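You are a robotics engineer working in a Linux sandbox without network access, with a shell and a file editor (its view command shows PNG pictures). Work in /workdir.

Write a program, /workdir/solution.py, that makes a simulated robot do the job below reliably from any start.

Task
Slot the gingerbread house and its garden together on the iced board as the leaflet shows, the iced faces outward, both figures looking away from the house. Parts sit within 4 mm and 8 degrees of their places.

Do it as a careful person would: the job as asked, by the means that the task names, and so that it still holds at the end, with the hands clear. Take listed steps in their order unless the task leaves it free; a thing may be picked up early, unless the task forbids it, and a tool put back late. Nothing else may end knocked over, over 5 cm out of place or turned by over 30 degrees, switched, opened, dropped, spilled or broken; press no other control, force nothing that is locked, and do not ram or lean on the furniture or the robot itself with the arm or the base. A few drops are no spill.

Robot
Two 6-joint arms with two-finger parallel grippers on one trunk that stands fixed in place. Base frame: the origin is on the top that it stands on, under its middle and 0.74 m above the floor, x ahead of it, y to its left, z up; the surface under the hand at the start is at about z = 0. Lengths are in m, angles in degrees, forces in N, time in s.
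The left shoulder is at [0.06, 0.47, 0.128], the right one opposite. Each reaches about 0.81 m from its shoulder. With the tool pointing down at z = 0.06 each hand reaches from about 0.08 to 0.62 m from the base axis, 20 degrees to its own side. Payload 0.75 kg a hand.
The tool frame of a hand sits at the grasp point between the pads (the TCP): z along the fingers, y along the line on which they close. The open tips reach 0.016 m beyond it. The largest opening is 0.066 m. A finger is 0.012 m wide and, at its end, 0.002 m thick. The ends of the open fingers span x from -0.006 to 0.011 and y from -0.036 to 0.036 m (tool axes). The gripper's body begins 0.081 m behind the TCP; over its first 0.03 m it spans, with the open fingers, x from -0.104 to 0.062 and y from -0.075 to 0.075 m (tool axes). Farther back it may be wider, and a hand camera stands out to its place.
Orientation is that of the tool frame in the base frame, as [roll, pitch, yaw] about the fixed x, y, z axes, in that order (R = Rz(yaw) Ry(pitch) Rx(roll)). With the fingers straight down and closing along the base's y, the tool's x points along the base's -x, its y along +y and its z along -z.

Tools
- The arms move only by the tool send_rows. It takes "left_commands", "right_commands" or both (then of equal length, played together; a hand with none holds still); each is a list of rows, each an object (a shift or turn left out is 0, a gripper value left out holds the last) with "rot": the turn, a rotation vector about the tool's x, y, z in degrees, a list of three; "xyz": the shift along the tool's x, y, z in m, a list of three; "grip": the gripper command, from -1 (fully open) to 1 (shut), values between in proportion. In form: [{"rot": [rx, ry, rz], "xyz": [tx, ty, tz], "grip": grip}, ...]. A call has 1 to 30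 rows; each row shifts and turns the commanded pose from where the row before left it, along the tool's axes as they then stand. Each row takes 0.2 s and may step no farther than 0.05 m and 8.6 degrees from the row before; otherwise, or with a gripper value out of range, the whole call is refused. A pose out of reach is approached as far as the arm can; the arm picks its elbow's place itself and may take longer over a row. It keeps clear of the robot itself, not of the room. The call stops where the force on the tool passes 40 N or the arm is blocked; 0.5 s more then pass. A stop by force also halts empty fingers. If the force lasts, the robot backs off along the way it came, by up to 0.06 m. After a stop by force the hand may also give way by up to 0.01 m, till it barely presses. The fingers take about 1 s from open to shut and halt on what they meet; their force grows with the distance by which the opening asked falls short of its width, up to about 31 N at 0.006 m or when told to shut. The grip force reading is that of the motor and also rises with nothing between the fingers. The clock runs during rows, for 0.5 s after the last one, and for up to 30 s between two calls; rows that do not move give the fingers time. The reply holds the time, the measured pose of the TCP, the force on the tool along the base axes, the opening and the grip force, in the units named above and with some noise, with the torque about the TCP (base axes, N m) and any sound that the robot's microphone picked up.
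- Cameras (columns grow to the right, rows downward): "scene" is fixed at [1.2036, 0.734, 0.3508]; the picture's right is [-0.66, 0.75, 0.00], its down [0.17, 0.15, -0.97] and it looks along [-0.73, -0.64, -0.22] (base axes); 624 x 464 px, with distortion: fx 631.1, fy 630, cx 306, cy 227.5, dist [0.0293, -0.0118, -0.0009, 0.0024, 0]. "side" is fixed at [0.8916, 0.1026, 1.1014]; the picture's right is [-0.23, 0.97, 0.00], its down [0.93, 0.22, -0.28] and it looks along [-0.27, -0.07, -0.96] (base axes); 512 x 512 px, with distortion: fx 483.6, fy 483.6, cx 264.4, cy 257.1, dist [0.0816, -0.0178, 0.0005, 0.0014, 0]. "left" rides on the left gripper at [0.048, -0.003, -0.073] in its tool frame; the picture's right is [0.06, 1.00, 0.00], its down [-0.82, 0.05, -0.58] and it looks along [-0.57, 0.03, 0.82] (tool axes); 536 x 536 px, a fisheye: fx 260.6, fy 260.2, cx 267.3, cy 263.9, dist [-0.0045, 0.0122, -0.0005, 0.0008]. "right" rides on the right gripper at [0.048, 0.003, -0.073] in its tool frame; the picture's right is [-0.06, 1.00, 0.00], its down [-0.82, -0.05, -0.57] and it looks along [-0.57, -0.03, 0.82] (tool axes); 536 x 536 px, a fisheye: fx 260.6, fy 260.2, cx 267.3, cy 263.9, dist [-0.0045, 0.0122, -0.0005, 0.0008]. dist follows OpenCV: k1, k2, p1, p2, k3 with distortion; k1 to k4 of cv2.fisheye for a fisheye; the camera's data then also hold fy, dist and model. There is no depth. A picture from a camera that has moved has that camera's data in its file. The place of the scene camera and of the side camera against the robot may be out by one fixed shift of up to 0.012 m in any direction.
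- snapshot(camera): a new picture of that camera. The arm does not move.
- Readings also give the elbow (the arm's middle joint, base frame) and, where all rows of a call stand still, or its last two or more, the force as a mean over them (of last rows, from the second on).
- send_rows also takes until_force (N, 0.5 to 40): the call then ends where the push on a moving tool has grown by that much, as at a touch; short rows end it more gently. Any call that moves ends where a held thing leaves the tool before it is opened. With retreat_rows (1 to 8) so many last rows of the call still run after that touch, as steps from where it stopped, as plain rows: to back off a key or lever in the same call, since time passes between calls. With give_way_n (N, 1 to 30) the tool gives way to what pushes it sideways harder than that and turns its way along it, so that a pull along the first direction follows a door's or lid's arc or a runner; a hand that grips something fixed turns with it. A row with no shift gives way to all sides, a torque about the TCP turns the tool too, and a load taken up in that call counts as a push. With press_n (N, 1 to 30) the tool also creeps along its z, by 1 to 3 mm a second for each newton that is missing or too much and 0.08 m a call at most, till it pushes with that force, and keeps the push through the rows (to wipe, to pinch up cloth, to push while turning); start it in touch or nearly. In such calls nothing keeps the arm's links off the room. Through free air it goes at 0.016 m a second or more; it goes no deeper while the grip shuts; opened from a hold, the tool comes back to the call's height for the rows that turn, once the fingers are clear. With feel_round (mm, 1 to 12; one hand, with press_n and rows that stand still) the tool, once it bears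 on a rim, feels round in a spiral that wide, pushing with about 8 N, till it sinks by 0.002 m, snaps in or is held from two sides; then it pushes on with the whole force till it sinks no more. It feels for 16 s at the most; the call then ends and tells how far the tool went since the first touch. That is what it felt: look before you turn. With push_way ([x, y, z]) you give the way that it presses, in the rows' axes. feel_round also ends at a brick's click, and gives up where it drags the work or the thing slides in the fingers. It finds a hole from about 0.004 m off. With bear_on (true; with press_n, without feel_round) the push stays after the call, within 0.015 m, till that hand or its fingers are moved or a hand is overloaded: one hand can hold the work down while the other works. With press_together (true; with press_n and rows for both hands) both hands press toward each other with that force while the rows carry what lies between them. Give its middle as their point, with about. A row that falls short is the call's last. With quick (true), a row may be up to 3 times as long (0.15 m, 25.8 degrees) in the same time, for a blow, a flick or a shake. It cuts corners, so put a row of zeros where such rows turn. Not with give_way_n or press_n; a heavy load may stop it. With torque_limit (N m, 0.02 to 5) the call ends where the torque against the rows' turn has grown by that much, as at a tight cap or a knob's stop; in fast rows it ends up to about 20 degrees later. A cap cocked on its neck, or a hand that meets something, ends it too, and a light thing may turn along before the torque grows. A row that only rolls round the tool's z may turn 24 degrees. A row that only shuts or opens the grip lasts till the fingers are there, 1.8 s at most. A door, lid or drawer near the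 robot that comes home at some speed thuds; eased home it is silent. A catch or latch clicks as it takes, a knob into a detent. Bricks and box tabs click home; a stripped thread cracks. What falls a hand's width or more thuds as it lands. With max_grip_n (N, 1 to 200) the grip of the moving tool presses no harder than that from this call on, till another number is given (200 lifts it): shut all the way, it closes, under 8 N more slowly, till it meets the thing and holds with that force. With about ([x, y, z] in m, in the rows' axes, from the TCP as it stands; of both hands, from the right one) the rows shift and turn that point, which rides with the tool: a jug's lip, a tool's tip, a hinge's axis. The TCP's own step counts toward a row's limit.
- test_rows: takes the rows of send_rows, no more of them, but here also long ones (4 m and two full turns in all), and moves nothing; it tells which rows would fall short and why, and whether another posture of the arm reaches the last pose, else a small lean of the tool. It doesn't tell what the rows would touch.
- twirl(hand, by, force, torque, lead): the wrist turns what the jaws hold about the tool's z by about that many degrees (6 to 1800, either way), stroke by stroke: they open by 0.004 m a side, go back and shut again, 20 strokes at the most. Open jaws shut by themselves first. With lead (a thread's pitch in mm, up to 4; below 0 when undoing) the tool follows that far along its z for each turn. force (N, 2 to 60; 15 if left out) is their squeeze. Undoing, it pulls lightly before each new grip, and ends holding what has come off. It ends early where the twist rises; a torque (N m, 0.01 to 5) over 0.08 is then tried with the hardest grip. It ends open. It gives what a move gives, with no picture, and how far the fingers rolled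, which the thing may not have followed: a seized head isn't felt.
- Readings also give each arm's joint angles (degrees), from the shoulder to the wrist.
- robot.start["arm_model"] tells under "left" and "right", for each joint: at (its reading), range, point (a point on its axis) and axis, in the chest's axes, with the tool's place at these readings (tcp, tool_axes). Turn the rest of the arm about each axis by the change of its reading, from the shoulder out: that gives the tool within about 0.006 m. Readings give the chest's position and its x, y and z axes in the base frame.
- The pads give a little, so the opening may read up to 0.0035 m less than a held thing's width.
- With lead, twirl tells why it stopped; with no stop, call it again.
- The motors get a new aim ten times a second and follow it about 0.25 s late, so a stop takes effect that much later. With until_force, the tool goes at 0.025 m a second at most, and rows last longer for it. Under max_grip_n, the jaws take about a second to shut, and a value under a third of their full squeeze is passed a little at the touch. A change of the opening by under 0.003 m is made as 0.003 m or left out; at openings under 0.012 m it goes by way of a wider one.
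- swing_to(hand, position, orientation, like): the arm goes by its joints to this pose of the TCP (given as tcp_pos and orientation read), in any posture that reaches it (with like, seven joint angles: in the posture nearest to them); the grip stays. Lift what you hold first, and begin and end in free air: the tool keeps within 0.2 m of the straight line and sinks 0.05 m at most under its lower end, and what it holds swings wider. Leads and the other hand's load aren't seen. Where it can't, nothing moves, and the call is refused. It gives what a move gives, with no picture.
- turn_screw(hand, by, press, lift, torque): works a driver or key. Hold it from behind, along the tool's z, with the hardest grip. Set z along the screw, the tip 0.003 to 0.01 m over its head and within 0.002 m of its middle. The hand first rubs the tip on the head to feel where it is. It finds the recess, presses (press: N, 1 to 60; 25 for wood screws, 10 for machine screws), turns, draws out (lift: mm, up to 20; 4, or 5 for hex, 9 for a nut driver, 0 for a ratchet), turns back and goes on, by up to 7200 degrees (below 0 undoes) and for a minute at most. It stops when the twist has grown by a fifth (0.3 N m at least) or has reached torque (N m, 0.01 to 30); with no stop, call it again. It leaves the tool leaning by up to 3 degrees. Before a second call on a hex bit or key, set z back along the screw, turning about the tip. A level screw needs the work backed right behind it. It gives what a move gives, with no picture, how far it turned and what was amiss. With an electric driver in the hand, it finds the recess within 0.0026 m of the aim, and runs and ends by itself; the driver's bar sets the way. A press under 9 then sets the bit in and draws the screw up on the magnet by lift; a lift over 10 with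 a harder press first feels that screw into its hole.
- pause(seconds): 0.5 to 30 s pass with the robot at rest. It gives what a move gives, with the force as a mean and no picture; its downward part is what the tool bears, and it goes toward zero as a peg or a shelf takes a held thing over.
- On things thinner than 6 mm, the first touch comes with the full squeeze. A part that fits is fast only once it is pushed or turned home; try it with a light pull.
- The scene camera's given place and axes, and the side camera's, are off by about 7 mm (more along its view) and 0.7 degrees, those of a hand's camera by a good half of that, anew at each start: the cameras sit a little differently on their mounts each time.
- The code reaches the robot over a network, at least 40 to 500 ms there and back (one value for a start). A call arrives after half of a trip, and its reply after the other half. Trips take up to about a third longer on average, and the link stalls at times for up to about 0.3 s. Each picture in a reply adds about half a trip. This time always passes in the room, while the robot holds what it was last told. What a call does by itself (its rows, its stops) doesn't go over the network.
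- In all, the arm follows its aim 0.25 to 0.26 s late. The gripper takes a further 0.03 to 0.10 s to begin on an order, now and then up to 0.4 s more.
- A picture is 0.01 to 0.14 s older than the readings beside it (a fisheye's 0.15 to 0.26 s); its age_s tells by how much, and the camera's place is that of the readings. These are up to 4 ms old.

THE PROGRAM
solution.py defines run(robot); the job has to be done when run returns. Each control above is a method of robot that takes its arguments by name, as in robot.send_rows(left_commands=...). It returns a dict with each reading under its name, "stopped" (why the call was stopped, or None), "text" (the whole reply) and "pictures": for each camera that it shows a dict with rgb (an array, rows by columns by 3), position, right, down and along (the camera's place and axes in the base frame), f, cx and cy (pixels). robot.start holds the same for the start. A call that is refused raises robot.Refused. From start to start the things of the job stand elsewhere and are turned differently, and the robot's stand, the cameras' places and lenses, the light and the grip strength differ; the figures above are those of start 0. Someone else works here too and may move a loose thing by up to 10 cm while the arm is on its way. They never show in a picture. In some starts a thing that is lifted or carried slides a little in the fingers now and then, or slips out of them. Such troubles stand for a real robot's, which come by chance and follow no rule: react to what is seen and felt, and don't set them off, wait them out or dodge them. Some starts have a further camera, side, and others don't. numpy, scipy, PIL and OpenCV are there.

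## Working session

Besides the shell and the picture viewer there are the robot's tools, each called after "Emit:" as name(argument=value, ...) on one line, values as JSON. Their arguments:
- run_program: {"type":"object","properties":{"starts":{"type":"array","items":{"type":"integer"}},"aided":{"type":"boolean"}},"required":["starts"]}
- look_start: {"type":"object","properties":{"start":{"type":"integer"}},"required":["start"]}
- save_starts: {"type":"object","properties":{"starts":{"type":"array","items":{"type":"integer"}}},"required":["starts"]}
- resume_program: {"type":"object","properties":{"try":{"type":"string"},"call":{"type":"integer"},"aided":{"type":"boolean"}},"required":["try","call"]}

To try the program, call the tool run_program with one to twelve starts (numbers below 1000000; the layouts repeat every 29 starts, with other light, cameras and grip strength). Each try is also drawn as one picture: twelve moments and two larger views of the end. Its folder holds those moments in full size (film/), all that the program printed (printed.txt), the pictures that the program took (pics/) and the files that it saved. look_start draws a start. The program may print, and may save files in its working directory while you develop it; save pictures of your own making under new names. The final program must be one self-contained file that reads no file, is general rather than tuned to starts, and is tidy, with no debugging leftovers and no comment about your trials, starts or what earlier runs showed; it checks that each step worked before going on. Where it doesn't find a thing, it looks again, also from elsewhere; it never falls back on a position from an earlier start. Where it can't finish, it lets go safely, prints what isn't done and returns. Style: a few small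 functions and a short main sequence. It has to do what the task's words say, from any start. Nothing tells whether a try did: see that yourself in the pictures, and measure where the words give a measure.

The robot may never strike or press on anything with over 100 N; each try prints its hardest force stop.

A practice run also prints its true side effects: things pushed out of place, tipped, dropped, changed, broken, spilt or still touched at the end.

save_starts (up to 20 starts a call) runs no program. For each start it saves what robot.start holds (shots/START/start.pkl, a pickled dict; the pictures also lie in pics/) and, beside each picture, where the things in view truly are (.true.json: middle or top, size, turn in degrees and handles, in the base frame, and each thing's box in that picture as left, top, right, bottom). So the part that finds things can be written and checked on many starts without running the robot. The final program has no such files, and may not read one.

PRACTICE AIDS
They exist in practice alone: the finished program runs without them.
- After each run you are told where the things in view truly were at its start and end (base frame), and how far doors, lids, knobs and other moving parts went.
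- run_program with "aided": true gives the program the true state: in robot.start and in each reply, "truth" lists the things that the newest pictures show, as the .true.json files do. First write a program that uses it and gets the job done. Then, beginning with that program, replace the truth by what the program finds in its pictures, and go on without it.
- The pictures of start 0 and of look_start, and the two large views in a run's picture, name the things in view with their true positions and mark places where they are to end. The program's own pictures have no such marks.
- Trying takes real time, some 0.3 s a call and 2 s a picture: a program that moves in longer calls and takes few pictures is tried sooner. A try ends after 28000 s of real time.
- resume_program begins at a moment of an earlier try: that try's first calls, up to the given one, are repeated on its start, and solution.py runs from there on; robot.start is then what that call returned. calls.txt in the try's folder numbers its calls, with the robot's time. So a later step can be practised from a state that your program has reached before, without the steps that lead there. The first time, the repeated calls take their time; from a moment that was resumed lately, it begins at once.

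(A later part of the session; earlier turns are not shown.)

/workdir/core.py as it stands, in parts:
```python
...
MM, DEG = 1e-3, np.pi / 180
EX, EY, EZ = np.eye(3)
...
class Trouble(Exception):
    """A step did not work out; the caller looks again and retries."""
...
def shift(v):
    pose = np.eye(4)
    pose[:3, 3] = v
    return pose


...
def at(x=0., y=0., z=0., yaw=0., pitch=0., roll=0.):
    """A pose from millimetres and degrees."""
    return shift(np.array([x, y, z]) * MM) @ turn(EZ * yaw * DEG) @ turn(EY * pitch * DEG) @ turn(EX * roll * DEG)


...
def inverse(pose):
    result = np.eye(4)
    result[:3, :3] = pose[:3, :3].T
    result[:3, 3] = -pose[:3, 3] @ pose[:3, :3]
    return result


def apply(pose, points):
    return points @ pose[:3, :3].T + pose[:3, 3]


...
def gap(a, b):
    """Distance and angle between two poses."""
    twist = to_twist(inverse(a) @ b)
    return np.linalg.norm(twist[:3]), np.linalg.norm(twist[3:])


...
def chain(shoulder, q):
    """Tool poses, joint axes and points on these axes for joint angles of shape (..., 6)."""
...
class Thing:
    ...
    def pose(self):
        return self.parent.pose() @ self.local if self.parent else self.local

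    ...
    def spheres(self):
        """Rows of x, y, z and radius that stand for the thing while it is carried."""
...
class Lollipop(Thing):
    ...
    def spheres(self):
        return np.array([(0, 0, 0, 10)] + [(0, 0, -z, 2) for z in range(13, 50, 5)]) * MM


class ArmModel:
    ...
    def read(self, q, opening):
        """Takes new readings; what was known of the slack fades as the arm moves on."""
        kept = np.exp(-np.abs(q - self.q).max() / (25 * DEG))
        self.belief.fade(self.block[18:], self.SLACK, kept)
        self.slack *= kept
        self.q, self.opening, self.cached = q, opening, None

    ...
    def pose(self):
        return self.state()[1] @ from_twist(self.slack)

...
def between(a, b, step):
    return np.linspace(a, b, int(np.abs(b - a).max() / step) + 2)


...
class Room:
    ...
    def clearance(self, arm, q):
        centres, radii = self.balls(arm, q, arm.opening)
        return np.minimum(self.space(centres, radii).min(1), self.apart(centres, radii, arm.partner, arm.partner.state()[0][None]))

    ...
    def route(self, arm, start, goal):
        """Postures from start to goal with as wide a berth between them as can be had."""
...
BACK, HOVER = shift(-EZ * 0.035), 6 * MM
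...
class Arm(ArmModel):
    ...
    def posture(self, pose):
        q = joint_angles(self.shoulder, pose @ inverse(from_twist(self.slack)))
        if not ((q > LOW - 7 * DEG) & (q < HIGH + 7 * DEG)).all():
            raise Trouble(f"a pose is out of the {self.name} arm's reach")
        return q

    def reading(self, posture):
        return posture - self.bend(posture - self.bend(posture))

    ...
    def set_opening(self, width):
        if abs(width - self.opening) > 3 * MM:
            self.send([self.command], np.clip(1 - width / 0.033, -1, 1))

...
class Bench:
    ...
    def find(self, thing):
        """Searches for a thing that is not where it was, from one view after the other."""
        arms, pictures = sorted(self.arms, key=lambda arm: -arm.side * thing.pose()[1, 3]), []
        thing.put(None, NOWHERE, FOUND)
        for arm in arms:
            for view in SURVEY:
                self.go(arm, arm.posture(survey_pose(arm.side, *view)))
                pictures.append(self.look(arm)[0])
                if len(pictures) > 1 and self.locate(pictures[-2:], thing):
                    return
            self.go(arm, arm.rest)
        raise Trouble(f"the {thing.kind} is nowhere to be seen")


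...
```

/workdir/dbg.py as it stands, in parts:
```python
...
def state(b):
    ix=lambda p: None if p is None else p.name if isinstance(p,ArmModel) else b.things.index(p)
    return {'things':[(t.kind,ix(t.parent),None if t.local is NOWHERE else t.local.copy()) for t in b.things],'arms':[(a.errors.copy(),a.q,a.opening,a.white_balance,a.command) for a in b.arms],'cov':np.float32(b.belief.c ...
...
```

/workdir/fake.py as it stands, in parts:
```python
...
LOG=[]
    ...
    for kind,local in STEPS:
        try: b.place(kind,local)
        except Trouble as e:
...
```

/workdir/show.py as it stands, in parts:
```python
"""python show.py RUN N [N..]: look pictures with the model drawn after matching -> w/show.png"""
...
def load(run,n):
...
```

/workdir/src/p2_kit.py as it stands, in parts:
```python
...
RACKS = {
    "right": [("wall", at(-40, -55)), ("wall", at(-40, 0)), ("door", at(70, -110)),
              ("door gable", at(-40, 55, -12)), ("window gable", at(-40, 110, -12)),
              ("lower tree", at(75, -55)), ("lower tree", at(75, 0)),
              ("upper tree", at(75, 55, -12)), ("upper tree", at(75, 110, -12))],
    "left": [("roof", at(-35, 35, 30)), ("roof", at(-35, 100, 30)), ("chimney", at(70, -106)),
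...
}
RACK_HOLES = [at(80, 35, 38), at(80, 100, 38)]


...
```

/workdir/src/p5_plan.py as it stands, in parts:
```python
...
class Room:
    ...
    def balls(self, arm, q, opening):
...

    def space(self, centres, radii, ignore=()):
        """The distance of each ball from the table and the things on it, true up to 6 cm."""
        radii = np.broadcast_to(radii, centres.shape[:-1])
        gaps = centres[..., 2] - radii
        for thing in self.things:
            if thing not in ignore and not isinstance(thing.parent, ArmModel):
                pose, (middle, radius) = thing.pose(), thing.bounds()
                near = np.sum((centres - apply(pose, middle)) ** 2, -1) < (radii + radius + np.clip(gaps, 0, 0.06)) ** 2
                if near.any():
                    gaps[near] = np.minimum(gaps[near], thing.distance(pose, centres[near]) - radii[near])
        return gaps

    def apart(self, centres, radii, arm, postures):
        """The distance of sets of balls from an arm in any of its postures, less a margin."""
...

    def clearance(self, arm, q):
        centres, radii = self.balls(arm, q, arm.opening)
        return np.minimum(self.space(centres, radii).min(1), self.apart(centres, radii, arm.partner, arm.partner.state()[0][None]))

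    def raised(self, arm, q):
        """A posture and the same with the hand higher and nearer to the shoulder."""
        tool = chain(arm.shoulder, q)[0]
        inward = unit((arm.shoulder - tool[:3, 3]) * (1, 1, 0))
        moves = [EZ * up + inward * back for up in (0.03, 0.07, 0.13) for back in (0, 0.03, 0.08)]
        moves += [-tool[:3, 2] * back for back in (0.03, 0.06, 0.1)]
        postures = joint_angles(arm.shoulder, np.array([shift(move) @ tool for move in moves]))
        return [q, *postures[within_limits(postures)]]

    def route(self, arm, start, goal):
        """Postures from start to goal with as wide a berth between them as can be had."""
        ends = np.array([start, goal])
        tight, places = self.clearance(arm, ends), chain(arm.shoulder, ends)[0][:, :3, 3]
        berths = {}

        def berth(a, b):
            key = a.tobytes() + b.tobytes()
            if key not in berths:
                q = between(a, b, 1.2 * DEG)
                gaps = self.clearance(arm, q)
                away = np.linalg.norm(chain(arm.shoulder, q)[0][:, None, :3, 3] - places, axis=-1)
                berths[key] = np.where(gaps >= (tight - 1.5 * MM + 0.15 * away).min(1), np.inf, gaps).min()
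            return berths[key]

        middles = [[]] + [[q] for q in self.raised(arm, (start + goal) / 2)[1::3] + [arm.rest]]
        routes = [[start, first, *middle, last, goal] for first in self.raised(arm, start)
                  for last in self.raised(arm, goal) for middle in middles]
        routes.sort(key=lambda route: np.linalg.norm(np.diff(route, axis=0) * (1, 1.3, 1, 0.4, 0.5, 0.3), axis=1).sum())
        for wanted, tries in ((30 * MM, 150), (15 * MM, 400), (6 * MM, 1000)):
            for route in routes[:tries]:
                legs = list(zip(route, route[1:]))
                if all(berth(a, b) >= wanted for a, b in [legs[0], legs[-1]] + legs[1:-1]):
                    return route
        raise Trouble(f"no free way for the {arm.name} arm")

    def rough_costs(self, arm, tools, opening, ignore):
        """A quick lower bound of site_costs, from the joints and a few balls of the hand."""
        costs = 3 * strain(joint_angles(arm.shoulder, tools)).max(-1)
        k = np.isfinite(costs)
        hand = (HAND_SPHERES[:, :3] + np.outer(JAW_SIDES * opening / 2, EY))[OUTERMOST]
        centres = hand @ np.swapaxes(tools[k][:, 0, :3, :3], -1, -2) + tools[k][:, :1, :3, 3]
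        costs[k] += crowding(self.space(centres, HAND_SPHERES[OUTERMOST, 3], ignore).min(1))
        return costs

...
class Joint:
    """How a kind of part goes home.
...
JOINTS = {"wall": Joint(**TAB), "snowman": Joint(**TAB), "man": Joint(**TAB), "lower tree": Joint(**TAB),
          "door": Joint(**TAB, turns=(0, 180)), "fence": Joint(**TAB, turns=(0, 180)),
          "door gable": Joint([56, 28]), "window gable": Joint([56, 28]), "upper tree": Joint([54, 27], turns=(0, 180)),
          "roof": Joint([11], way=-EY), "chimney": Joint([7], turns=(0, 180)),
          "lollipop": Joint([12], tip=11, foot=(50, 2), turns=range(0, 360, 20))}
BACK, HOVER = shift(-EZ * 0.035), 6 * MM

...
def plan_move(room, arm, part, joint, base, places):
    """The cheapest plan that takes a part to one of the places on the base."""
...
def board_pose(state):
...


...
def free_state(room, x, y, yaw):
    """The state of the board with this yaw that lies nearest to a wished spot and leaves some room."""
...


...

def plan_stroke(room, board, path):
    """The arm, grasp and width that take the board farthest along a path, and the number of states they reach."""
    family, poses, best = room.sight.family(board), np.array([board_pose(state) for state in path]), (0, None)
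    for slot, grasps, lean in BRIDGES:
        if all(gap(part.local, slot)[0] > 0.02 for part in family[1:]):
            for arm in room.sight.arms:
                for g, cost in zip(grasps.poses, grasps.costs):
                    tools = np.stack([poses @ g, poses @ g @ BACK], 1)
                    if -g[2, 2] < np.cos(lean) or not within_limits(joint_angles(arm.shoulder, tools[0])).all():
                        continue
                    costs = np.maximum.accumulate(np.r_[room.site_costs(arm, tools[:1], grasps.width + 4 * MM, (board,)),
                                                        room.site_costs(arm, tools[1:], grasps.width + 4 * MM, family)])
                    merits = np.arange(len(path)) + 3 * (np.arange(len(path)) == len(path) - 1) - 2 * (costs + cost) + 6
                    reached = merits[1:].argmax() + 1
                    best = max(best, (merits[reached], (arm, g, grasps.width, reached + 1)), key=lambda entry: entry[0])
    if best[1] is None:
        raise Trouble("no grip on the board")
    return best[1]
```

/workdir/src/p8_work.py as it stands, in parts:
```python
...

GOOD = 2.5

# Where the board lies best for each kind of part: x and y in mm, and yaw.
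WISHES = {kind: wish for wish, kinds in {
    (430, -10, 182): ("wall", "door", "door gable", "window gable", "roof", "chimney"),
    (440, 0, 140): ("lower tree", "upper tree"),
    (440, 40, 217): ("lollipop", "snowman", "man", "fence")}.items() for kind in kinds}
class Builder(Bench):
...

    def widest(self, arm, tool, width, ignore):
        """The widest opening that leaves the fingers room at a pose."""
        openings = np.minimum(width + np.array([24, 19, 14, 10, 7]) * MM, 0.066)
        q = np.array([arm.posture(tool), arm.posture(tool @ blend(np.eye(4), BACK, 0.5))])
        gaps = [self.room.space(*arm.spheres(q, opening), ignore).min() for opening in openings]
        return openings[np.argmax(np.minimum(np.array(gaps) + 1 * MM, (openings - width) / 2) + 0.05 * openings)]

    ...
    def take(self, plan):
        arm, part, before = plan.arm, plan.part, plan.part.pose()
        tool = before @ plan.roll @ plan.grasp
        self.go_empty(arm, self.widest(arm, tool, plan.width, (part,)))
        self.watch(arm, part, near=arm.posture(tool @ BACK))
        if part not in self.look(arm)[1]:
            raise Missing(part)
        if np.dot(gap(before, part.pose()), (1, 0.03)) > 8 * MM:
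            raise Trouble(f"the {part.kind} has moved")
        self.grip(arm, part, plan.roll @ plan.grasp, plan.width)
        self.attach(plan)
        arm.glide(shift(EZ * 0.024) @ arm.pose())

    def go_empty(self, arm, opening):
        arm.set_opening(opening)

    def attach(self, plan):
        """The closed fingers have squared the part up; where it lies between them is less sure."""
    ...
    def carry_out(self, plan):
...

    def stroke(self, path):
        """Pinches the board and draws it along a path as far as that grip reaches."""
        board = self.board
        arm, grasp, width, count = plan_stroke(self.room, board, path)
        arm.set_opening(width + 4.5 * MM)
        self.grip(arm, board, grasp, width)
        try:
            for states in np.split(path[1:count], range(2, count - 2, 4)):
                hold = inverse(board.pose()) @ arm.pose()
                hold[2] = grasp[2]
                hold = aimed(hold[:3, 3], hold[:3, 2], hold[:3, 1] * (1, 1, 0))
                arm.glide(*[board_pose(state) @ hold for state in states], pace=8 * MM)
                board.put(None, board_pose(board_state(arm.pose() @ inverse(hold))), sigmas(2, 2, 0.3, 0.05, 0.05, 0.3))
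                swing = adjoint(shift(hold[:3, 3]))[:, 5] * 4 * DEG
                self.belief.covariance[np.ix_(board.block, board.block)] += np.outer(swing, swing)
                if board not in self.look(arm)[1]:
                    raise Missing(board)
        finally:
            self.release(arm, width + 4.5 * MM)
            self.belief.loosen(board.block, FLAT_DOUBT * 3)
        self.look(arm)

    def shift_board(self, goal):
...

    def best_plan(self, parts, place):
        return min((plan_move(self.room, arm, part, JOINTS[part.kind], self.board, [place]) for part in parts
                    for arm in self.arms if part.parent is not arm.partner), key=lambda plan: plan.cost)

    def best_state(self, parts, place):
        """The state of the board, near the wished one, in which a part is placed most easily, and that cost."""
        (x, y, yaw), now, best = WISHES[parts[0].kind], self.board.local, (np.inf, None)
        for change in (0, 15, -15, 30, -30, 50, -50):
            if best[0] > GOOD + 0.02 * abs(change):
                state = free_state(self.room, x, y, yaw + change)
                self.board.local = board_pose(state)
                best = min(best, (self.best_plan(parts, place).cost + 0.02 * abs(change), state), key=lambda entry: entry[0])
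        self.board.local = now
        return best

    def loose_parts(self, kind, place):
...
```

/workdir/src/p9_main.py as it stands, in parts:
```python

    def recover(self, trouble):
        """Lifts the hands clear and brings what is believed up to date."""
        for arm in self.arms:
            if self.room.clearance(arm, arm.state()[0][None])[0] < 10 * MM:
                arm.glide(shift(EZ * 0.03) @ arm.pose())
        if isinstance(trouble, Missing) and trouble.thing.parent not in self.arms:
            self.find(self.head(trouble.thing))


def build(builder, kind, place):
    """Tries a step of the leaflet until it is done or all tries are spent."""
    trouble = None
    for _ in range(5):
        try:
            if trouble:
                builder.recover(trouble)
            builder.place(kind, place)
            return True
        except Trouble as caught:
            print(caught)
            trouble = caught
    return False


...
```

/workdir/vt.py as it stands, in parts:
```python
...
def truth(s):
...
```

```bash
cd /workdir && sed -n '15,200p' runs/023_start3/log.txt | cut -c1-170
```

```text
SURVEY [('board', [472.0, 3.0, 18.0], 166), ('leaflet', [271.0, -18.0, 2.0], 90), ('rack', [455.0, 358.0, 20.0], 83), ('rack', [437.0, -292.0, 20.0], 90), ('lollipop', [6
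MOVE wall right cost 0.1 width 6 lean 15 tip 11 grasp at [-2.  0. 53.] board (472,3,166) call 68 t 47
   look 15 r !board:100/13 rack:89/438
   look 16 r rack:89/343
   grip wall w 4.6 err [0.1 -0.0 -0.5 | -0.1 0.3 -0.1] q [ 22.7  26.6  83.4 -12.6  76.7 117.3]
   look 17 l board:95/173 leafle:100/117 rack:98/54 rack:91/333 wall:97/188
   look 18 r board:100/183 leafle:94/50 wall:90/55
   inhand [0.5 0.1 -0.1 | 0.6 -0.5 -0.2] q [ 53.4  33.8  66.7  -3.8  62.4 -21.1]
      h 17.1 aside [1.9 0.7] rot [11.2 -0.2  0. ]
      h 12.9 aside [0.7 0.4] rot [10.9 -0.1  0. ]
      h 13.6 aside [0.3 1.3] rot [10.9 -0.  -0. ]
      h 4.9 aside [0.8 1.6] rot [10.9 -0.2  0.1]
    engage 10 [0. 0.] True
      h 4.8 aside [-0.6  0.8] rot [2.2 1.7 0.2]
      h -0.3 aside [0.3 0.6] rot [0.6 0.6 0. ]
    home True
   look 19 l board:91/171 leafle:98/117 rack:94/54 rack:89/375 wall:98/174
   look 20 r board:100/190 leafle:100/45 rack:86/280 wall:98/92 lollip:77/31
DONE wall misses 0 seen at [0.8 0.2 -1.3 | 0.4 -0.1 -0.4]
MOVE wall right cost 0.1 width 6 lean 23 tip -11 grasp at [-2.  0. 41.] board (471,4,166) call 107 t 77
   look 21 r board:100/78 !leafle:41/182 rack:92/320
   look 22 r !leafle:42/28 rack:90/368
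   grip wall w 4.6 err [-0.3 -0.6 -0.0 | 0.2 -0.2 -0.3] q [  8.2  13.5 108.8  27.9  57.9  84.2]
   look 23 l board:94/289 rack:71/327 rack:91/401 wall:98/165
   look 24 r board:98/239 leafle:100/25 wall:100/51
   inhand [0.4 0.2 -0.5 | -0.4 0.3 -0.1] q [ 43.1  37.9  63.7   5.1  54.7 144.6]
      h 17.4 aside [-1.   0.1] rot [-10.7  -0.    0. ]
      h 11.3 aside [-0.1 -2.1] rot [-11.1   0.2   0.1]
      h 13.1 aside [-0.4 -0.2] rot [-10.7   0.1   0.1]
      h 14.4 aside [ 0.6 -0.9] rot [-10.8  -0.    0.1]
      h 14.6 aside [ 0.7 -1. ] rot [-10.8  -0.1   0.1]
      h 4.7 aside [-0.8 -1. ] rot [-10.7   0.2   0.1]
    engage 10 [0. 0.] True
      h 4.4 aside [-0.8 -0.1] rot [-2.3 -1.2  0.2]
      h 0.0 aside [-0.5 -0.7] rot [-0.5 -0.7 -0.2]
    home True
   look 25 l board:93/273 rack:71/331 rack:91/400 wall:100/130
   look 26 r board:96/255 leafle:98/51 rack:94/135 wall:86/103
DONE wall misses 0 seen at [-0.6 -0.7 -0.6 | -0.5 -0.3 -0.4]
STROKE (471,4,166) to [430. -10. 182.] n 8 call 148
      board (471,4,166)
      board (471,4,166)
   look 27 l board:95/114 rack:67/168
      board (471,4,166)
      board (471,4,166)
      board (471,4,166)
      board (471,4,166)
      board (471,4,166)
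      board (471,4,166)
   grip board w 15.6 err [-0.3 -0.5 1.0 | -0.2 0.2 -0.0] q [-46.6  33.4  80.2   3.7  64.6 -30.9]
      board (471,4,166)
   look 28 l board:69/84 rack:92/42
      board (459,-2,170)
   look 29 l board:70/81 leafle:60/53 lollip:100/25
      board (435,-7,183)
      board (435,-7,183)
      board (435,-7,183)
   look 30 l board:87/116 leafle:76/71 rack:100/15 lollip:97/85
   stroke end (434,-7,183)
MOVE door right cost 0.2 width 6 lean 23 tip 11 grasp at [ 6.  0. 35.] board (434,-7,183) call 170 t 125
   look 31 r board:86/131 rack:72/159 rack:87/207 !lollip:31/79
   look 32 r board:100/59 leafle:100/18 rack:54/234 rack:95/380 !lollip:24/77
   grip door w 4.9 err [0.3 0.2 -0.4 | -0.0 0.3 -0.0] q [ 19.5  37.5  69.8  24.   66.6 -77.4]
   look 33 l !board:15/238 leafle:84/105 rack:88/198 door:100/74
   look 34 r !board:12/255 rack:83/333 rack:97/70 door:72/58 !lollip:76/17
TROUBLE the board is not seen where it should be call 199 inspect <bring <carry_out <place <build
   look 35 r leafle:59/74 rack:96/336 door:82/57
   look 36 r !leafle:44/143 rack:92/199 rack:86/341 door:89/58
TROUBLE no way to bring the door to its place call 207 place <build
TROUBLE no way to bring the door to its place call 207 place <build
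TROUBLE no way to bring the door to its place call 207 place <build
```

View /workdir/runs/023_start3/film.png

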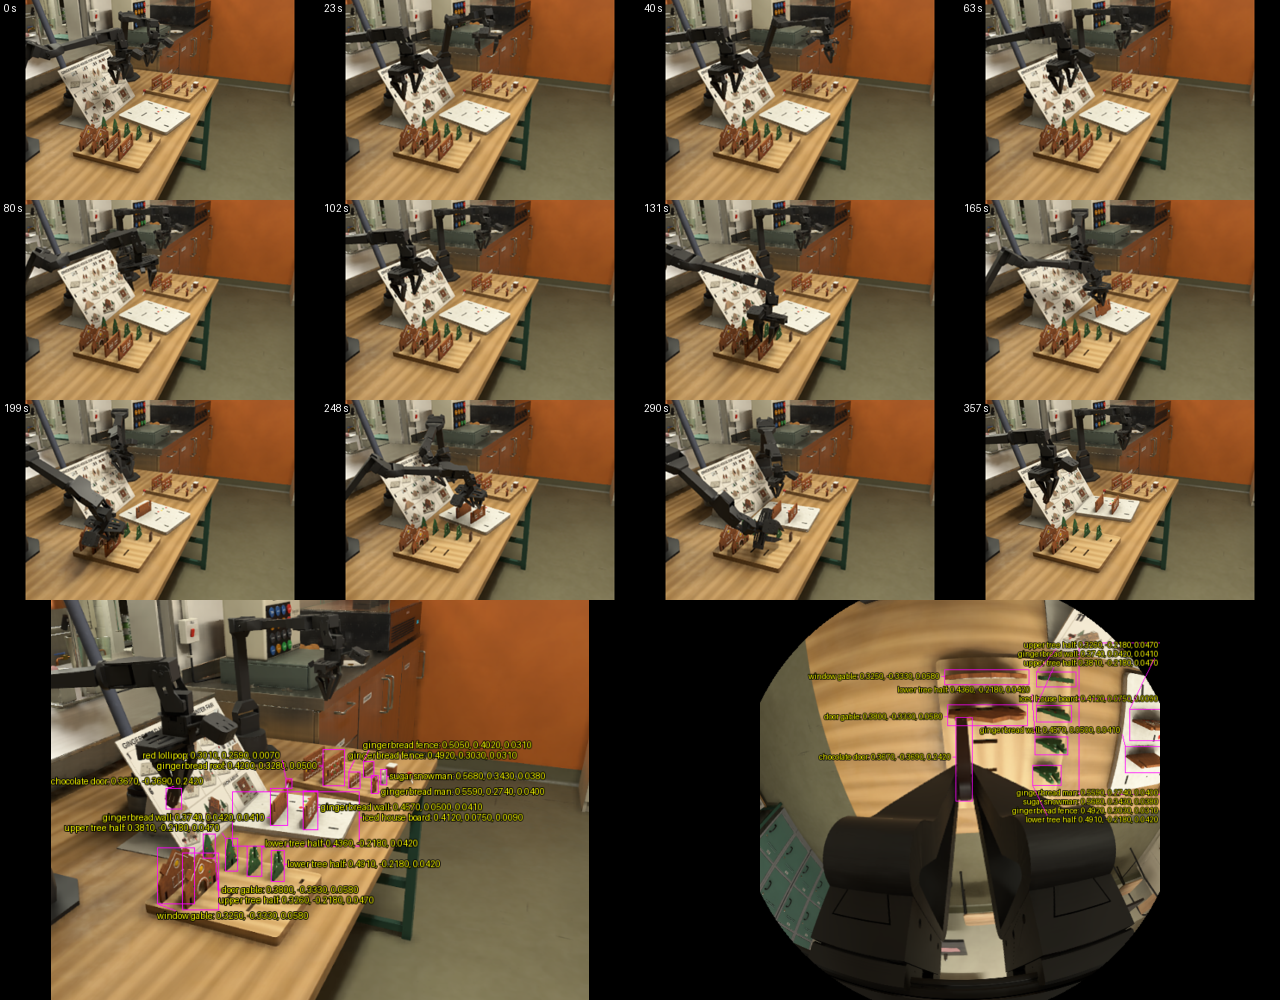

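```bash
cd /workdir && ls runs/023_start3 | grep -v look; ls runs/023_start3/film; sed -n '180,200p' runs/023_start3/calls.txt | cut -c1-150
```

```text
calls.txt
end.pkl
film
film.png
log.txt
pics
printed.txt
solution.py
00_0s.png
01_23s.png
02_40s.png
03_63s.png
04_80s.png
05_102s.png
06_131s.png
07_165s.png
08_199s.png
09_248s.png
10_290s.png
11_357s.png
180 301.1 s send_rows
181 302.6 s send_rows
182 304.8 s send_rows
183 306.3 s send_rows
184 307.9 s send_rows
185 309.4 s send_rows
186 311.0 s send_rows
187 313.1 s send_rows
188 314.6 s send_rows
189 316.1 s send_rows
190 317.4 s send_rows
191 319.6 s send_rows
192 323.8 s send_rows
193 324.8 s swing_to
194 329.7 s send_rows
195 330.6 s swing_to
196 331.9 s pause
197 332.1 s snapshot
198 333.5 s pause
199 333.7 s snapshot
200 338.3 s send_rows
```

```bash
cd /workdir && python show.py 023 30 31 32 33 34 35
```

```text
nowrap 'FakeRobot' object has no attribute 'send_rows'
nowrap 'FakeRobot' object has no attribute 'swing_to'
nowrap 'FakeRobot' object has no attribute 'pause'
nowrap 'FakeRobot' object has no attribute 'snapshot'
   look 0 l board:87/116 leafle:76/71 rack:100/15 lollip:97/85
nowrap 'FakeRobot' object has no attribute 'send_rows'
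nowrap 'FakeRobot' object has no attribute 'swing_to'
nowrap 'FakeRobot' object has no attribute 'pause'
nowrap 'FakeRobot' object has no attribute 'snapshot'
   look 0 r board:86/131 rack:72/159 rack:87/207 !lollip:31/79
nowrap 'FakeRobot' object has no attribute 'send_rows'
nowrap 'FakeRobot' object has no attribute 'swing_to'
nowrap 'FakeRobot' object has no attribute 'pause'
nowrap 'FakeRobot' object has no attribute 'snapshot'
   look 0 r board:100/59 leafle:100/18 rack:54/234 rack:95/380 !lollip:24/77
nowrap 'FakeRobot' object has no attribute 'send_rows'
nowrap 'FakeRobot' object has no attribute 'swing_to'
nowrap 'FakeRobot' object has no attribute 'pause'
nowrap 'FakeRobot' object has no attribute 'snapshot'
   look 0 l !board:15/240 leafle:84/105 rack:88/198 door:100/74
nowrap 'FakeRobot' object has no attribute 'send_rows'
nowrap 'FakeRobot' object has no attribute 'swing_to'
nowrap 'FakeRobot' object has no attribute 'pause'
nowrap 'FakeRobot' object has no attribute 'snapshot'
   look 0 r !board:12/255 rack:83/333 rack:97/70 door:72/58 !lollip:76/17
nowrap 'FakeRobot' object has no attribute 'send_rows'
nowrap 'FakeRobot' object has no attribute 'swing_to'
nowrap 'FakeRobot' object has no attribute 'pause'
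nowrap 'FakeRobot' object has no attribute 'snapshot'
   look 0 r leafle:59/74 rack:96/336 door:82/57
```

View /workdir/w/show.png

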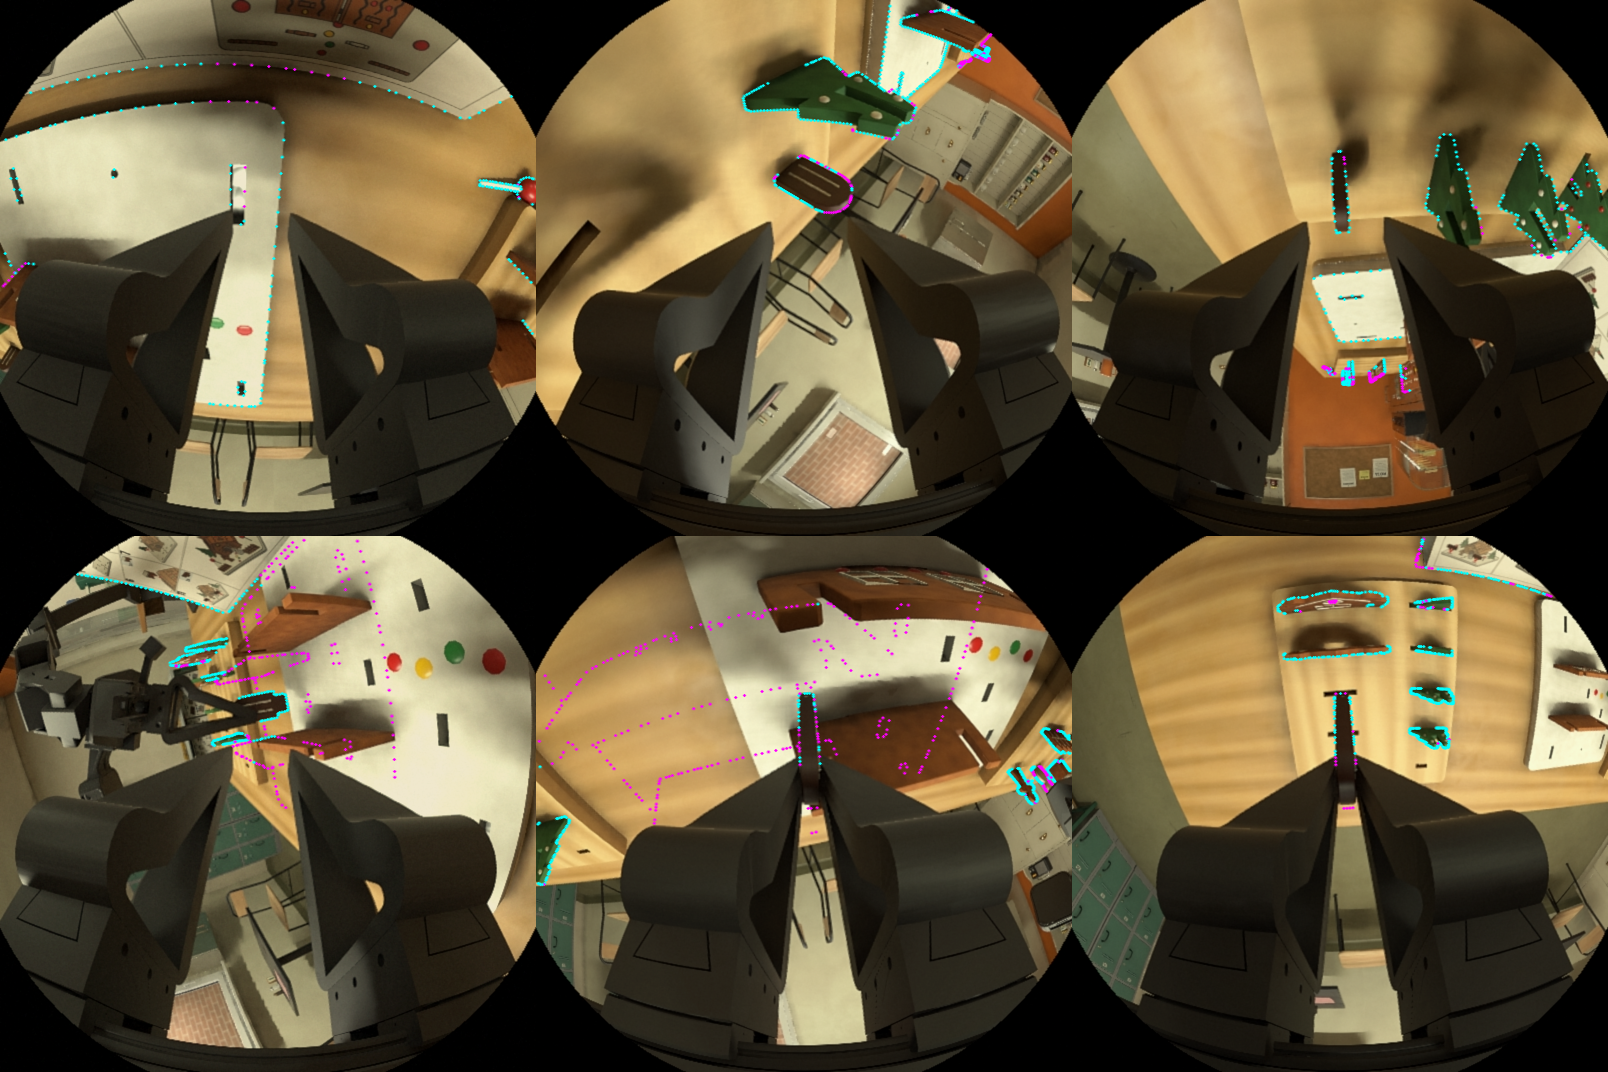

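```bash
cd /workdir && sed -i 's/        except Exception as e: L(.nowrap.,e)/        except AttributeError: pass/' dbg.py && cat > t11.py <<'EOF'
from show import *
import dbg;dbg.L=print
b,a=load('runs/023_start3',33);qa,ql=b.right.state()[0],b.left.state()[0];door=[t for t in b.things if t.kind=='door'][0];loc=door.local
b2,_=load('runs/023_start3',32)
start=b2.right.pose()@inverse(BACK);start=shift(EZ*.024)@start
b.left.read(b2.left.q,0.02)
r=b.room.route(b.right,b.right.posture(start),qa)
for q in r: print(q/DEG,chain(b.right.shoulder,q)[0][:3,3]/MM)
for u,v in zip(r,r[1:]):
    q=between(u,v,3*DEG);print(b.room.clearance(b.right,q)/MM)
b.right.read(b.right.reading(qa),0.005)
r=b.room.route(b.left,b.left.state()[0],ql)
for q in r: print(q/DEG,chain(b.left.shoulder,q)[0][:3,3]/MM)
for u,v in zip(r,r[1:]):
    q=between(u,v,3*DEG);print(b.room.clearance(b.left,q)/MM)
EOF
python t11.py; ls runs/023_start3/pics | tail -3; python - <<'EOF'
import json
print(open('/workdir/runs/023_start3/calls.txt').read()[-300:])
EOF
```

```text
[ 20.   36.3  68.3  22.6  69.  -76.5] [ 544.6 -217.    74.6]
[ 20.   36.3  68.3  22.6  69.  -76.5] [ 544.6 -217.    74.6]
[37.  33.7 66.7  4.8 65.6 -8.8] [ 497.3 -120.9   96.9]
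[ 54.5  37.1  66.  -12.8  55.4  58.9] [434.8  -6.8  81.1]
[ 54.5  37.1  66.  -12.8  55.4  58.9] [434.8  -6.8  81.1]
[8.8 8.8]
[ 8.8  9.4 10.  10.7 11.4 12.1 12.9 13.8 14.6 15.5 16.5 18.1 19.5 21.3 20.5 19.8 22.9 26.6 30.8 35.3 37.6 36.  32.2 28.4]
[ 28.4  23.4  18.5  13.2   8.1   3.1  -1.7  -4.5  -2.8  -1.5  -4.   -2.6  -1.8   0.3   2.9   1.   -3.7  -8.  -11.8 -15.  -17.5 -19.1 -19.9 -23.3]
[-23.3 -23.3]
[-54.1  26.7  83.    0.5  69.5 -57.1] [338.9  87.8  68.5]
[-54.1  19.2  88.9   0.5  71.1 -57.1] [321.2 112.1  98.5]
[-20.6  28.   94.6 -73.4  68.9  35.9] [444.5 134.4 119.5]
[-20.6  28.   94.6 -73.4  68.9  35.9] [444.5 134.4 119.5]
[-23.3 -19.1 -13.1  -3.6]
[ -3.6  -5.8  -7.8  -9.5 -11.  -12.2 -13.2 -13.8 -14.1 -13.9 -13.2 -11.9 -10.   -7.5  -4.3  -0.4   4.1   9.2  13.8  17.7  22.4  27.7  29.4  26.2  23.5  21.5  20.6  20.8  22.2  24.7  28.3  32.7]
[32.7 32.7]
240_right.png
245_right.json
245_right.png
s snapshot
198 333.5 s pause
199 333.7 s snapshot
200 338.3 s send_rows
201 339.2 s swing_to
202 340.4 s pause
203 340.6 s snapshot
204 344.5 s send_rows
205 345.4 s swing_to
206 346.6 s pause
207 346.9 s snapshot
208 351.5 s send_rows
209 352.5 s swing_to
210 356.2 s send_rows
211 357.2 s swing_to
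```

```bash
cd /workdir && python - <<'EOF'
p=open('src/p5_plan.py').read()
a=p.index('    def clearance(self');b=p.index('    def raised(')
p=p[:a]+'''    def clearance(self, arm, q):
        """For each posture, the distances from the things and from the other arm."""
        centres, radii = self.balls(arm, q, arm.opening)
        return np.c_[self.space(centres, radii).min(1), self.apart(centres, radii, arm.partner, arm.partner.state()[0][None])]

'''+p[b:]
a=p.index('    def route(self');b=p.index('    def rough_costs(')
p=p[:a]+'''    def route(self, arm, start, goal):
        """Postures from start to goal with as wide a berth as can be had; only near its ends may a way be tight."""
        ends = np.array([start, goal])
        tight, places = self.clearance(arm, ends), chain(arm.shoulder, ends)[0][:, :3, 3]
        if tight[1, 1] < min(5 * MM, tight[0, 1]) or tight[:, 0].min() < -4 * MM:
            raise Trouble(f"the {arm.name} arm's way is barred")
        legs = {}

        def is_free(a, b, berth):
            key = a.tobytes() + b.tobytes()
            if key not in legs:
                q = between(a, b, 1.2 * DEG)
                legs[key] = self.clearance(arm, q), np.linalg.norm(chain(arm.shoulder, q)[0][:, None, :3, 3] - places, axis=-1)
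            gaps, away = legs[key]
            return (gaps >= np.minimum((tight - 1.5 * MM + 12 * berth * away[..., None]).min(1), berth)).all()

        middles = [[]] + [[q] for q in self.raised(arm, (start + goal) / 2)[1::3] + [arm.rest]]
        routes = [[start, first, *middle, last, goal] for first in self.raised(arm, start)
                  for last in self.raised(arm, goal) for middle in middles]
        routes.sort(key=lambda route: np.linalg.norm(np.diff(route, axis=0) * (1, 1.3, 1, 0.4, 0.5, 0.3), axis=1).sum())
        for berth, tries in ((30 * MM, 300), (18 * MM, 600), (8 * MM, 1000)):
            for route in routes[:tries]:
                pairs = list(zip(route, route[1:]))
                if all(is_free(a, b, berth) for a, b in [pairs[0], pairs[-1]] + pairs[1:-1]):
                    return route
        raise Trouble(f"no free way for the {arm.name} arm")

'''+p[b:]
p=p.replace('''            for arm in room.sight.arms:
                for g, cost''','''            for arm in arms:
                for g, cost''').replace("def plan_stroke(room, board, path):","def plan_stroke(room, arms, board, path):")
open('src/p5_plan.py','w').write(p)

p=open('src/p8_work.py').read()
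p=p.replace("plan_stroke(self.room, board, path)","plan_stroke(self.room, [arm for arm in self.arms if not self.load(arm)], board, path)")
p=p.replace('''        self.go_empty(arm, self.widest(arm, tool, plan.width, (part,)))''','''        arm.set_opening(self.widest(arm, tool, plan.width, (part,)))''')
p=p.replace('''    def go_empty(self, arm, opening):
        arm.set_opening(opening)

''','')
p=p.replace('''    def widest(''','''    def load(self, arm):
        return next((thing for thing in self.things if thing.parent is arm), None)

    def widest(''',1)
a=p.index('    def best_plan(');
p=p[:a]+'''    def best_plan(self, parts, joint, base, places):
        return min((plan_move(self.room, arm, part, joint, base, places) for part in parts
                    for arm in self.arms if part.parent is not arm.partner), key=lambda plan: plan.cost)

    def direct_plan(self, parts, place):
        return self.best_plan(parts, JOINTS[parts[0].kind], self.board, [place])

    def best_state(self, parts, place):
        """The cost of placing a part, and the state of the board, near the wished one, for which it is least."""
        (x, y, yaw), now, best = WISHES[parts[0].kind], self.board.local, (np.inf, None)
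        for change in (0, 15, -15, 30, -30, 50, -50):
            if best[0] > GOOD + 0.02 * abs(change):
                state = free_state(self.room, x, y, yaw + change)
                self.board.local = board_pose(state)
                best = min(best, (self.direct_plan(parts, place).cost + 0.02 * abs(change), state), key=lambda entry: entry[0])
        self.board.local = now
        return best

    def stopovers(self, part):
        """Free places where a part can be set down to be taken anew: its joint, the base and the pose on that."""
        if part.kind == "lollipop":
            options = [(LAYING, None, at(x, y, 10, yaw, pitch=81)) for x in (250, 320, 390, 460, 530)
                       for y in (210, 290, 530, 590) for yaw in range(0, 360, 45)]
        else:
            options = [(JOINTS[part.kind], self.racks[arm], local @ at(yaw=yaw)) for arm in self.arms
                       for local in RACK_SLOTS[arm.name].get(part.kind, ()) for yaw in (0, 180)]
        rows = part.spheres()
        return [(joint, base, local) for joint, base, local in options
                if self.room.space(apply(base.pose() @ local if base else local, rows[:, :3]) + EZ * 0.03 * (not base),
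                                   rows[:, 3], (part, base), table=False).min() > (4 if base else 25) * MM]

    def detour(self, parts, place):
        """The cost of going by way of a stopover, and the plan that leads there."""
        best = np.inf, None
        for part in parts:
            stands = part.parent, part.local
            for joint, base, local in self.stopovers(part):
                if best[0] > 2 * GOOD:
                    plan = self.best_plan([part], joint, base, [local])
                    if plan.cost < best[0]:
                        part.parent, part.local = base, local
                        onward = min(self.direct_plan([part], place).cost, self.best_state([part], place)[0])
                        best = min(best, (plan.cost + onward, plan), key=lambda entry: entry[0])
                        part.parent, part.local = stands
        return best

    def loose_parts(self, kind, place):
        """The parts that could go to a place: only the one in a hand or at that place, if there is one."""
        parts = [part for part in self.things if part.kind == kind and part.parent is not self.board]
        return [part for part in parts if part.parent in self.arms
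                or gap(part.pose(), self.board.pose() @ place)[0] < 0.04] or parts

    def place(self, kind, place):
        """Brings a part to its place; where that is awkward, the board is shifted or the part is taken anew."""
        parts = self.loose_parts(kind, place)
        plan = self.direct_plan(parts, place)
        if plan.cost > GOOD:
            cost, state = self.best_state(parts, place)
            if min(cost, plan.cost) > POOR:
                around, stopover = self.detour(parts, place)
                if around + 1 < min(cost, plan.cost):
                    self.carry_out(stopover)
                    return False
            if cost < plan.cost - 0.7:
                self.shift_board(state)
                plan = self.direct_plan(parts, place)
        if np.isinf(plan.cost):
            raise Trouble(f"no way to bring the {kind} to its place")
        self.carry_out(plan)
        return True
'''
p=p.replace("GOOD = 2.5\n","GOOD, POOR = 2.5, 4.5\n")
open('src/p8_work.py','w').write(p)

p=open('src/p5_plan.py').read()
p=p.replace("def space(self, centres, radii, ignore=()):","def space(self, centres, radii, ignore=(), table=True):").replace("gaps = centres[..., 2] - radii\n","gaps = centres[..., 2] - radii if table else np.full(radii.shape, 0.06)\n")
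p=p.replace('BACK, HOVER =','LAYING = Joint([0])\nBACK, HOVER =')
open('src/p5_plan.py','w').write(p)

p=open('src/p2_kit.py').read()
p=p.replace('''RACK_HOLES = [at(80, 35, 38), at(80, 100, 38)]
''','''
# Slots in which a part can wait: those of its kind and, for small parts, the long ones.
RACK_SLOTS = {side: {kind: [local for other, local in parts if other == kind] for kind, _ in parts} for side, parts in RACKS.items()}
for small in ("door", "lower tree", "snowman", "man", "fence"):
    RACK_SLOTS["left"][small] = [at(-35, 35), at(-35, 100)] + RACK_SLOTS["left"].get(small, [])
    RACK_SLOTS["right"][small] = [at(-40, -55), at(-40, 0)] + RACK_SLOTS["right"].get(small, [])
''')
open('src/p2_kit.py','w').write(p)

p=open('src/p9_main.py').read()
p=p.replace("[None])[0] < 10 * MM","[None])[0, 0] < 10 * MM")
p=p.replace('''            builder.place(kind, place)
            return True
''','''            if builder.place(kind, place):
                return True
            trouble = None
''')
open('src/p9_main.py','w').write(p)

p=open('fake.py').read()
p=p.replace('''    return b
if __name__''','''    for l,u in zip(b.lollipops,[t for t in th if 'lollipop' in t['name']]):
        c=np.array(u['centre'])*1e3;l.local=at(c[0],c[1],10,yaw=u['yaw'])@at(x=20)@at(pitch=80.8)
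    return b
if __name__''').replace("try: b.place(kind,local)","try: b.place(kind,local) or b.place(kind,local) or LOG.append('!!twice')")
open('fake.py','w').write(p)
EOF
./build.sh; python - <<'EOF'
from vt import *
for s in range(29): print(s,[(np.round(np.array(t['centre'])*1e3).tolist(),t['yaw']) for t in truth(s) if 'lollipop' in t['name']])
EOF
grep SURVEY runs/023_start3/log.txt
```

```text
0 [([345.0, 314.0, 7.0], 6.0)]
1 [([658.0, 239.0, 7.0], 59.0)]
2 [([647.0, 487.0, 6.0], 89.0)]
3 [([301.0, 259.0, 7.0], -173.0)]
4 [([624.0, 401.0, 7.0], -89.0)]
5 [([575.0, 194.0, 7.0], -73.0)]
6 [([506.0, 483.0, 7.0], -100.0)]
7 [([666.0, 416.0, 7.0], -179.0)]
8 [([659.0, 375.0, 6.0], -104.0)]
9 [([379.0, 485.0, 6.0], -43.0)]
10 [([422.0, 496.0, 7.0], -66.0)]
11 [([651.0, 443.0, 7.0], -120.0)]
12 [([362.0, 290.0, 20.0], -87.0)]
13 [([348.0, 384.0, 7.0], -167.0)]
14 [([539.0, 498.0, 7.0], -68.0)]
15 [([463.0, 470.0, 38.0], 100.0)]
16 [([323.0, 356.0, 7.0], 98.0)]
17 [([496.0, 501.0, 7.0], -64.0)]
18 [([356.0, 438.0, 7.0], 32.0)]
19 [([378.0, 391.0, 7.0], -172.0)]
20 [([667.0, 268.0, 7.0], -173.0)]
21 [([665.0, 473.0, 7.0], -4.0)]
22 [([301.0, 400.0, 7.0], -170.0)]
23 [([342.0, 452.0, 7.0], 172.0)]
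24 [([341.0, 419.0, 7.0], 10.0)]
25 [([661.0, 390.0, 7.0], 7.0)]
26 [([330.0, 470.0, 7.0], -95.0)]
27 [([617.0, 255.0, 7.0], -126.0)]
28 [([667.0, 240.0, 7.0], -9.0)]
SURVEY [('board', [472.0, 3.0, 18.0], 166), ('leaflet', [271.0, -18.0, 2.0], 90), ('rack', [455.0, 358.0, 20.0], 83), ('rack', [437.0, -292.0, 20.0], 90), ('lollipop', [614.0, 463.0, 9.0], 114), ('lollipop', [294.0, 277.0, 9.0], 102)]
```

```bash
cd /workdir && python - <<'EOF'
p=open('fake.py').read()
a=p.index("    for l,u in zip(b.lollipops,[t");z=p.index("    return b\nif __name__")
p=p[:a]+'''    rng=np.random.default_rng(s);cs=[[t['centre'] for t in truth(k) if 'lollipop' in t['name']][0] for k in (s,s+7,s+11,s+13,s+3,s+5)]
    for l in b.lollipops: l.local=NOWHERE
    for l in b.lollipops:
        while l.local is NOWHERE:
            c=np.array(cs.pop(0) if cs else (rng.uniform(.3,.6),.55))*1e3
            for yaw in rng.uniform(0,360,30):
                T=at(c[0],c[1],10,yaw=yaw)@at(x=20)@at(pitch=80.8);r=l.spheres()
                if b.room.space(apply(T,r[:,:3]),r[:,3],(l,),table=False).min()>0: l.local=T;break
'''+p[z:]
open('fake.py','w').write(p)
EOF
(OMP_NUM_THREADS=1 nice python fake.py $(seq 0 28) > w/fake1.txt 2>&1 &) ; sleep 1; echo ok
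```

```text
ok
```

Emit:
run_program(starts=[3])

```text
start 3: the program ran to its end; ended at 1334 s after 754 calls; force stops 0; side effects: none; picture: runs/024_start3/film.png
truly, at the start (base frame, m): iced house board middle [0.473, 0.002, 0.009], turned 165.0 degrees; chocolate door middle [0.546, -0.223, 0.035], turned 90.0 degrees; door gable middle [0.38, -0.333, 0.058], turned 90.0 degrees; window gable middle [0.325, -0.333, 0.058], turned 90.0 degrees; gingerbread man middle [0.559, 0.274, 0.04], turned 82.0 degrees; sugar snowman middle [0.568, 0.343, 0.038], turned 82.0 degrees; gingerbread wall middle [0.435, -0.333, 0.043], turned 90.0 degrees; lower tree half middle [0.436, -0.218, 0.042], turned 90.0 degrees; upper tree half middle [0.381, -0.218, 0.047], turned 90.0 degrees; gingerbread fence middle [0.492, 0.303, 0.031], turned 82.0 degrees; gingerbread wall middle [0.49, -0.333, 0.043], turned 90.0 degrees; lower tree half middle [0.491, -0.218, 0.042], turned 90.0 degrees; upper tree half middle [0.326, -0.218, 0.047], turned 90.0 degrees; gingerbread fence middle [0.505, 0.402, 0.031], turned 82.0 degrees; gingerbread roof middle [0.42, 0.328, 0.05], turned 82.0 degrees; red lollipop middle [0.301, 0.259, 0.007], turned -173.0 degrees
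truly, at the end (base frame, m): iced house board middle [0.463, 0.004, 0.009], turned 141.0 degrees; chocolate door middle [0.47, 0.014, 0.033], turned -39.0 degrees; door gable middle [0.471, 0.014, 0.068], turned 141.0 degrees; window gable middle [0.418, -0.051, 0.068], turned -39.0 degrees; gingerbread man middle [0.558, 0.274, 0.04], turned 82.0 degrees; sugar snowman middle [0.568, 0.343, 0.038], turned 82.0 degrees; gingerbread wall middle [0.477, -0.045, 0.041], turned 51.0 degrees; lower tree half middle [0.508, -0.112, 0.04], turned 141.0 degrees; upper tree half middle [0.509, -0.112, 0.057], turned 51.0 degrees; gingerbread fence middle [0.492, 0.303, 0.031], turned 82.0 degrees; gingerbread wall middle [0.412, 0.008, 0.041], turned -129.0 degrees; lower tree half middle [0.341, 0.026, 0.04], turned 141.0 degrees; upper tree half middle [0.341, 0.026, 0.057], turned 51.0 degrees; gingerbread fence middle [0.505, 0.402, 0.031], turned 82.0 degrees; gingerbread roof middle [0.416, 0.003, 0.091], turned -129.0 degrees; red lollipop middle [0.301, 0.259, 0.007], turned -173.0 degrees
the roof does not sit in its place
no way to bring the lollipop to its place
no way to bring the lollipop to its place
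no way to bring the lollipop to its place
no way to bring the lollipop to its place
no way to bring the lollipop to its place
Not done: lollipop, lollipop, snowman, man, fence, fence
wa wa S do do wi ro S S ro ch lo1 S S S lo up up | calls 754 looks 117 real 885 cpu 116
```

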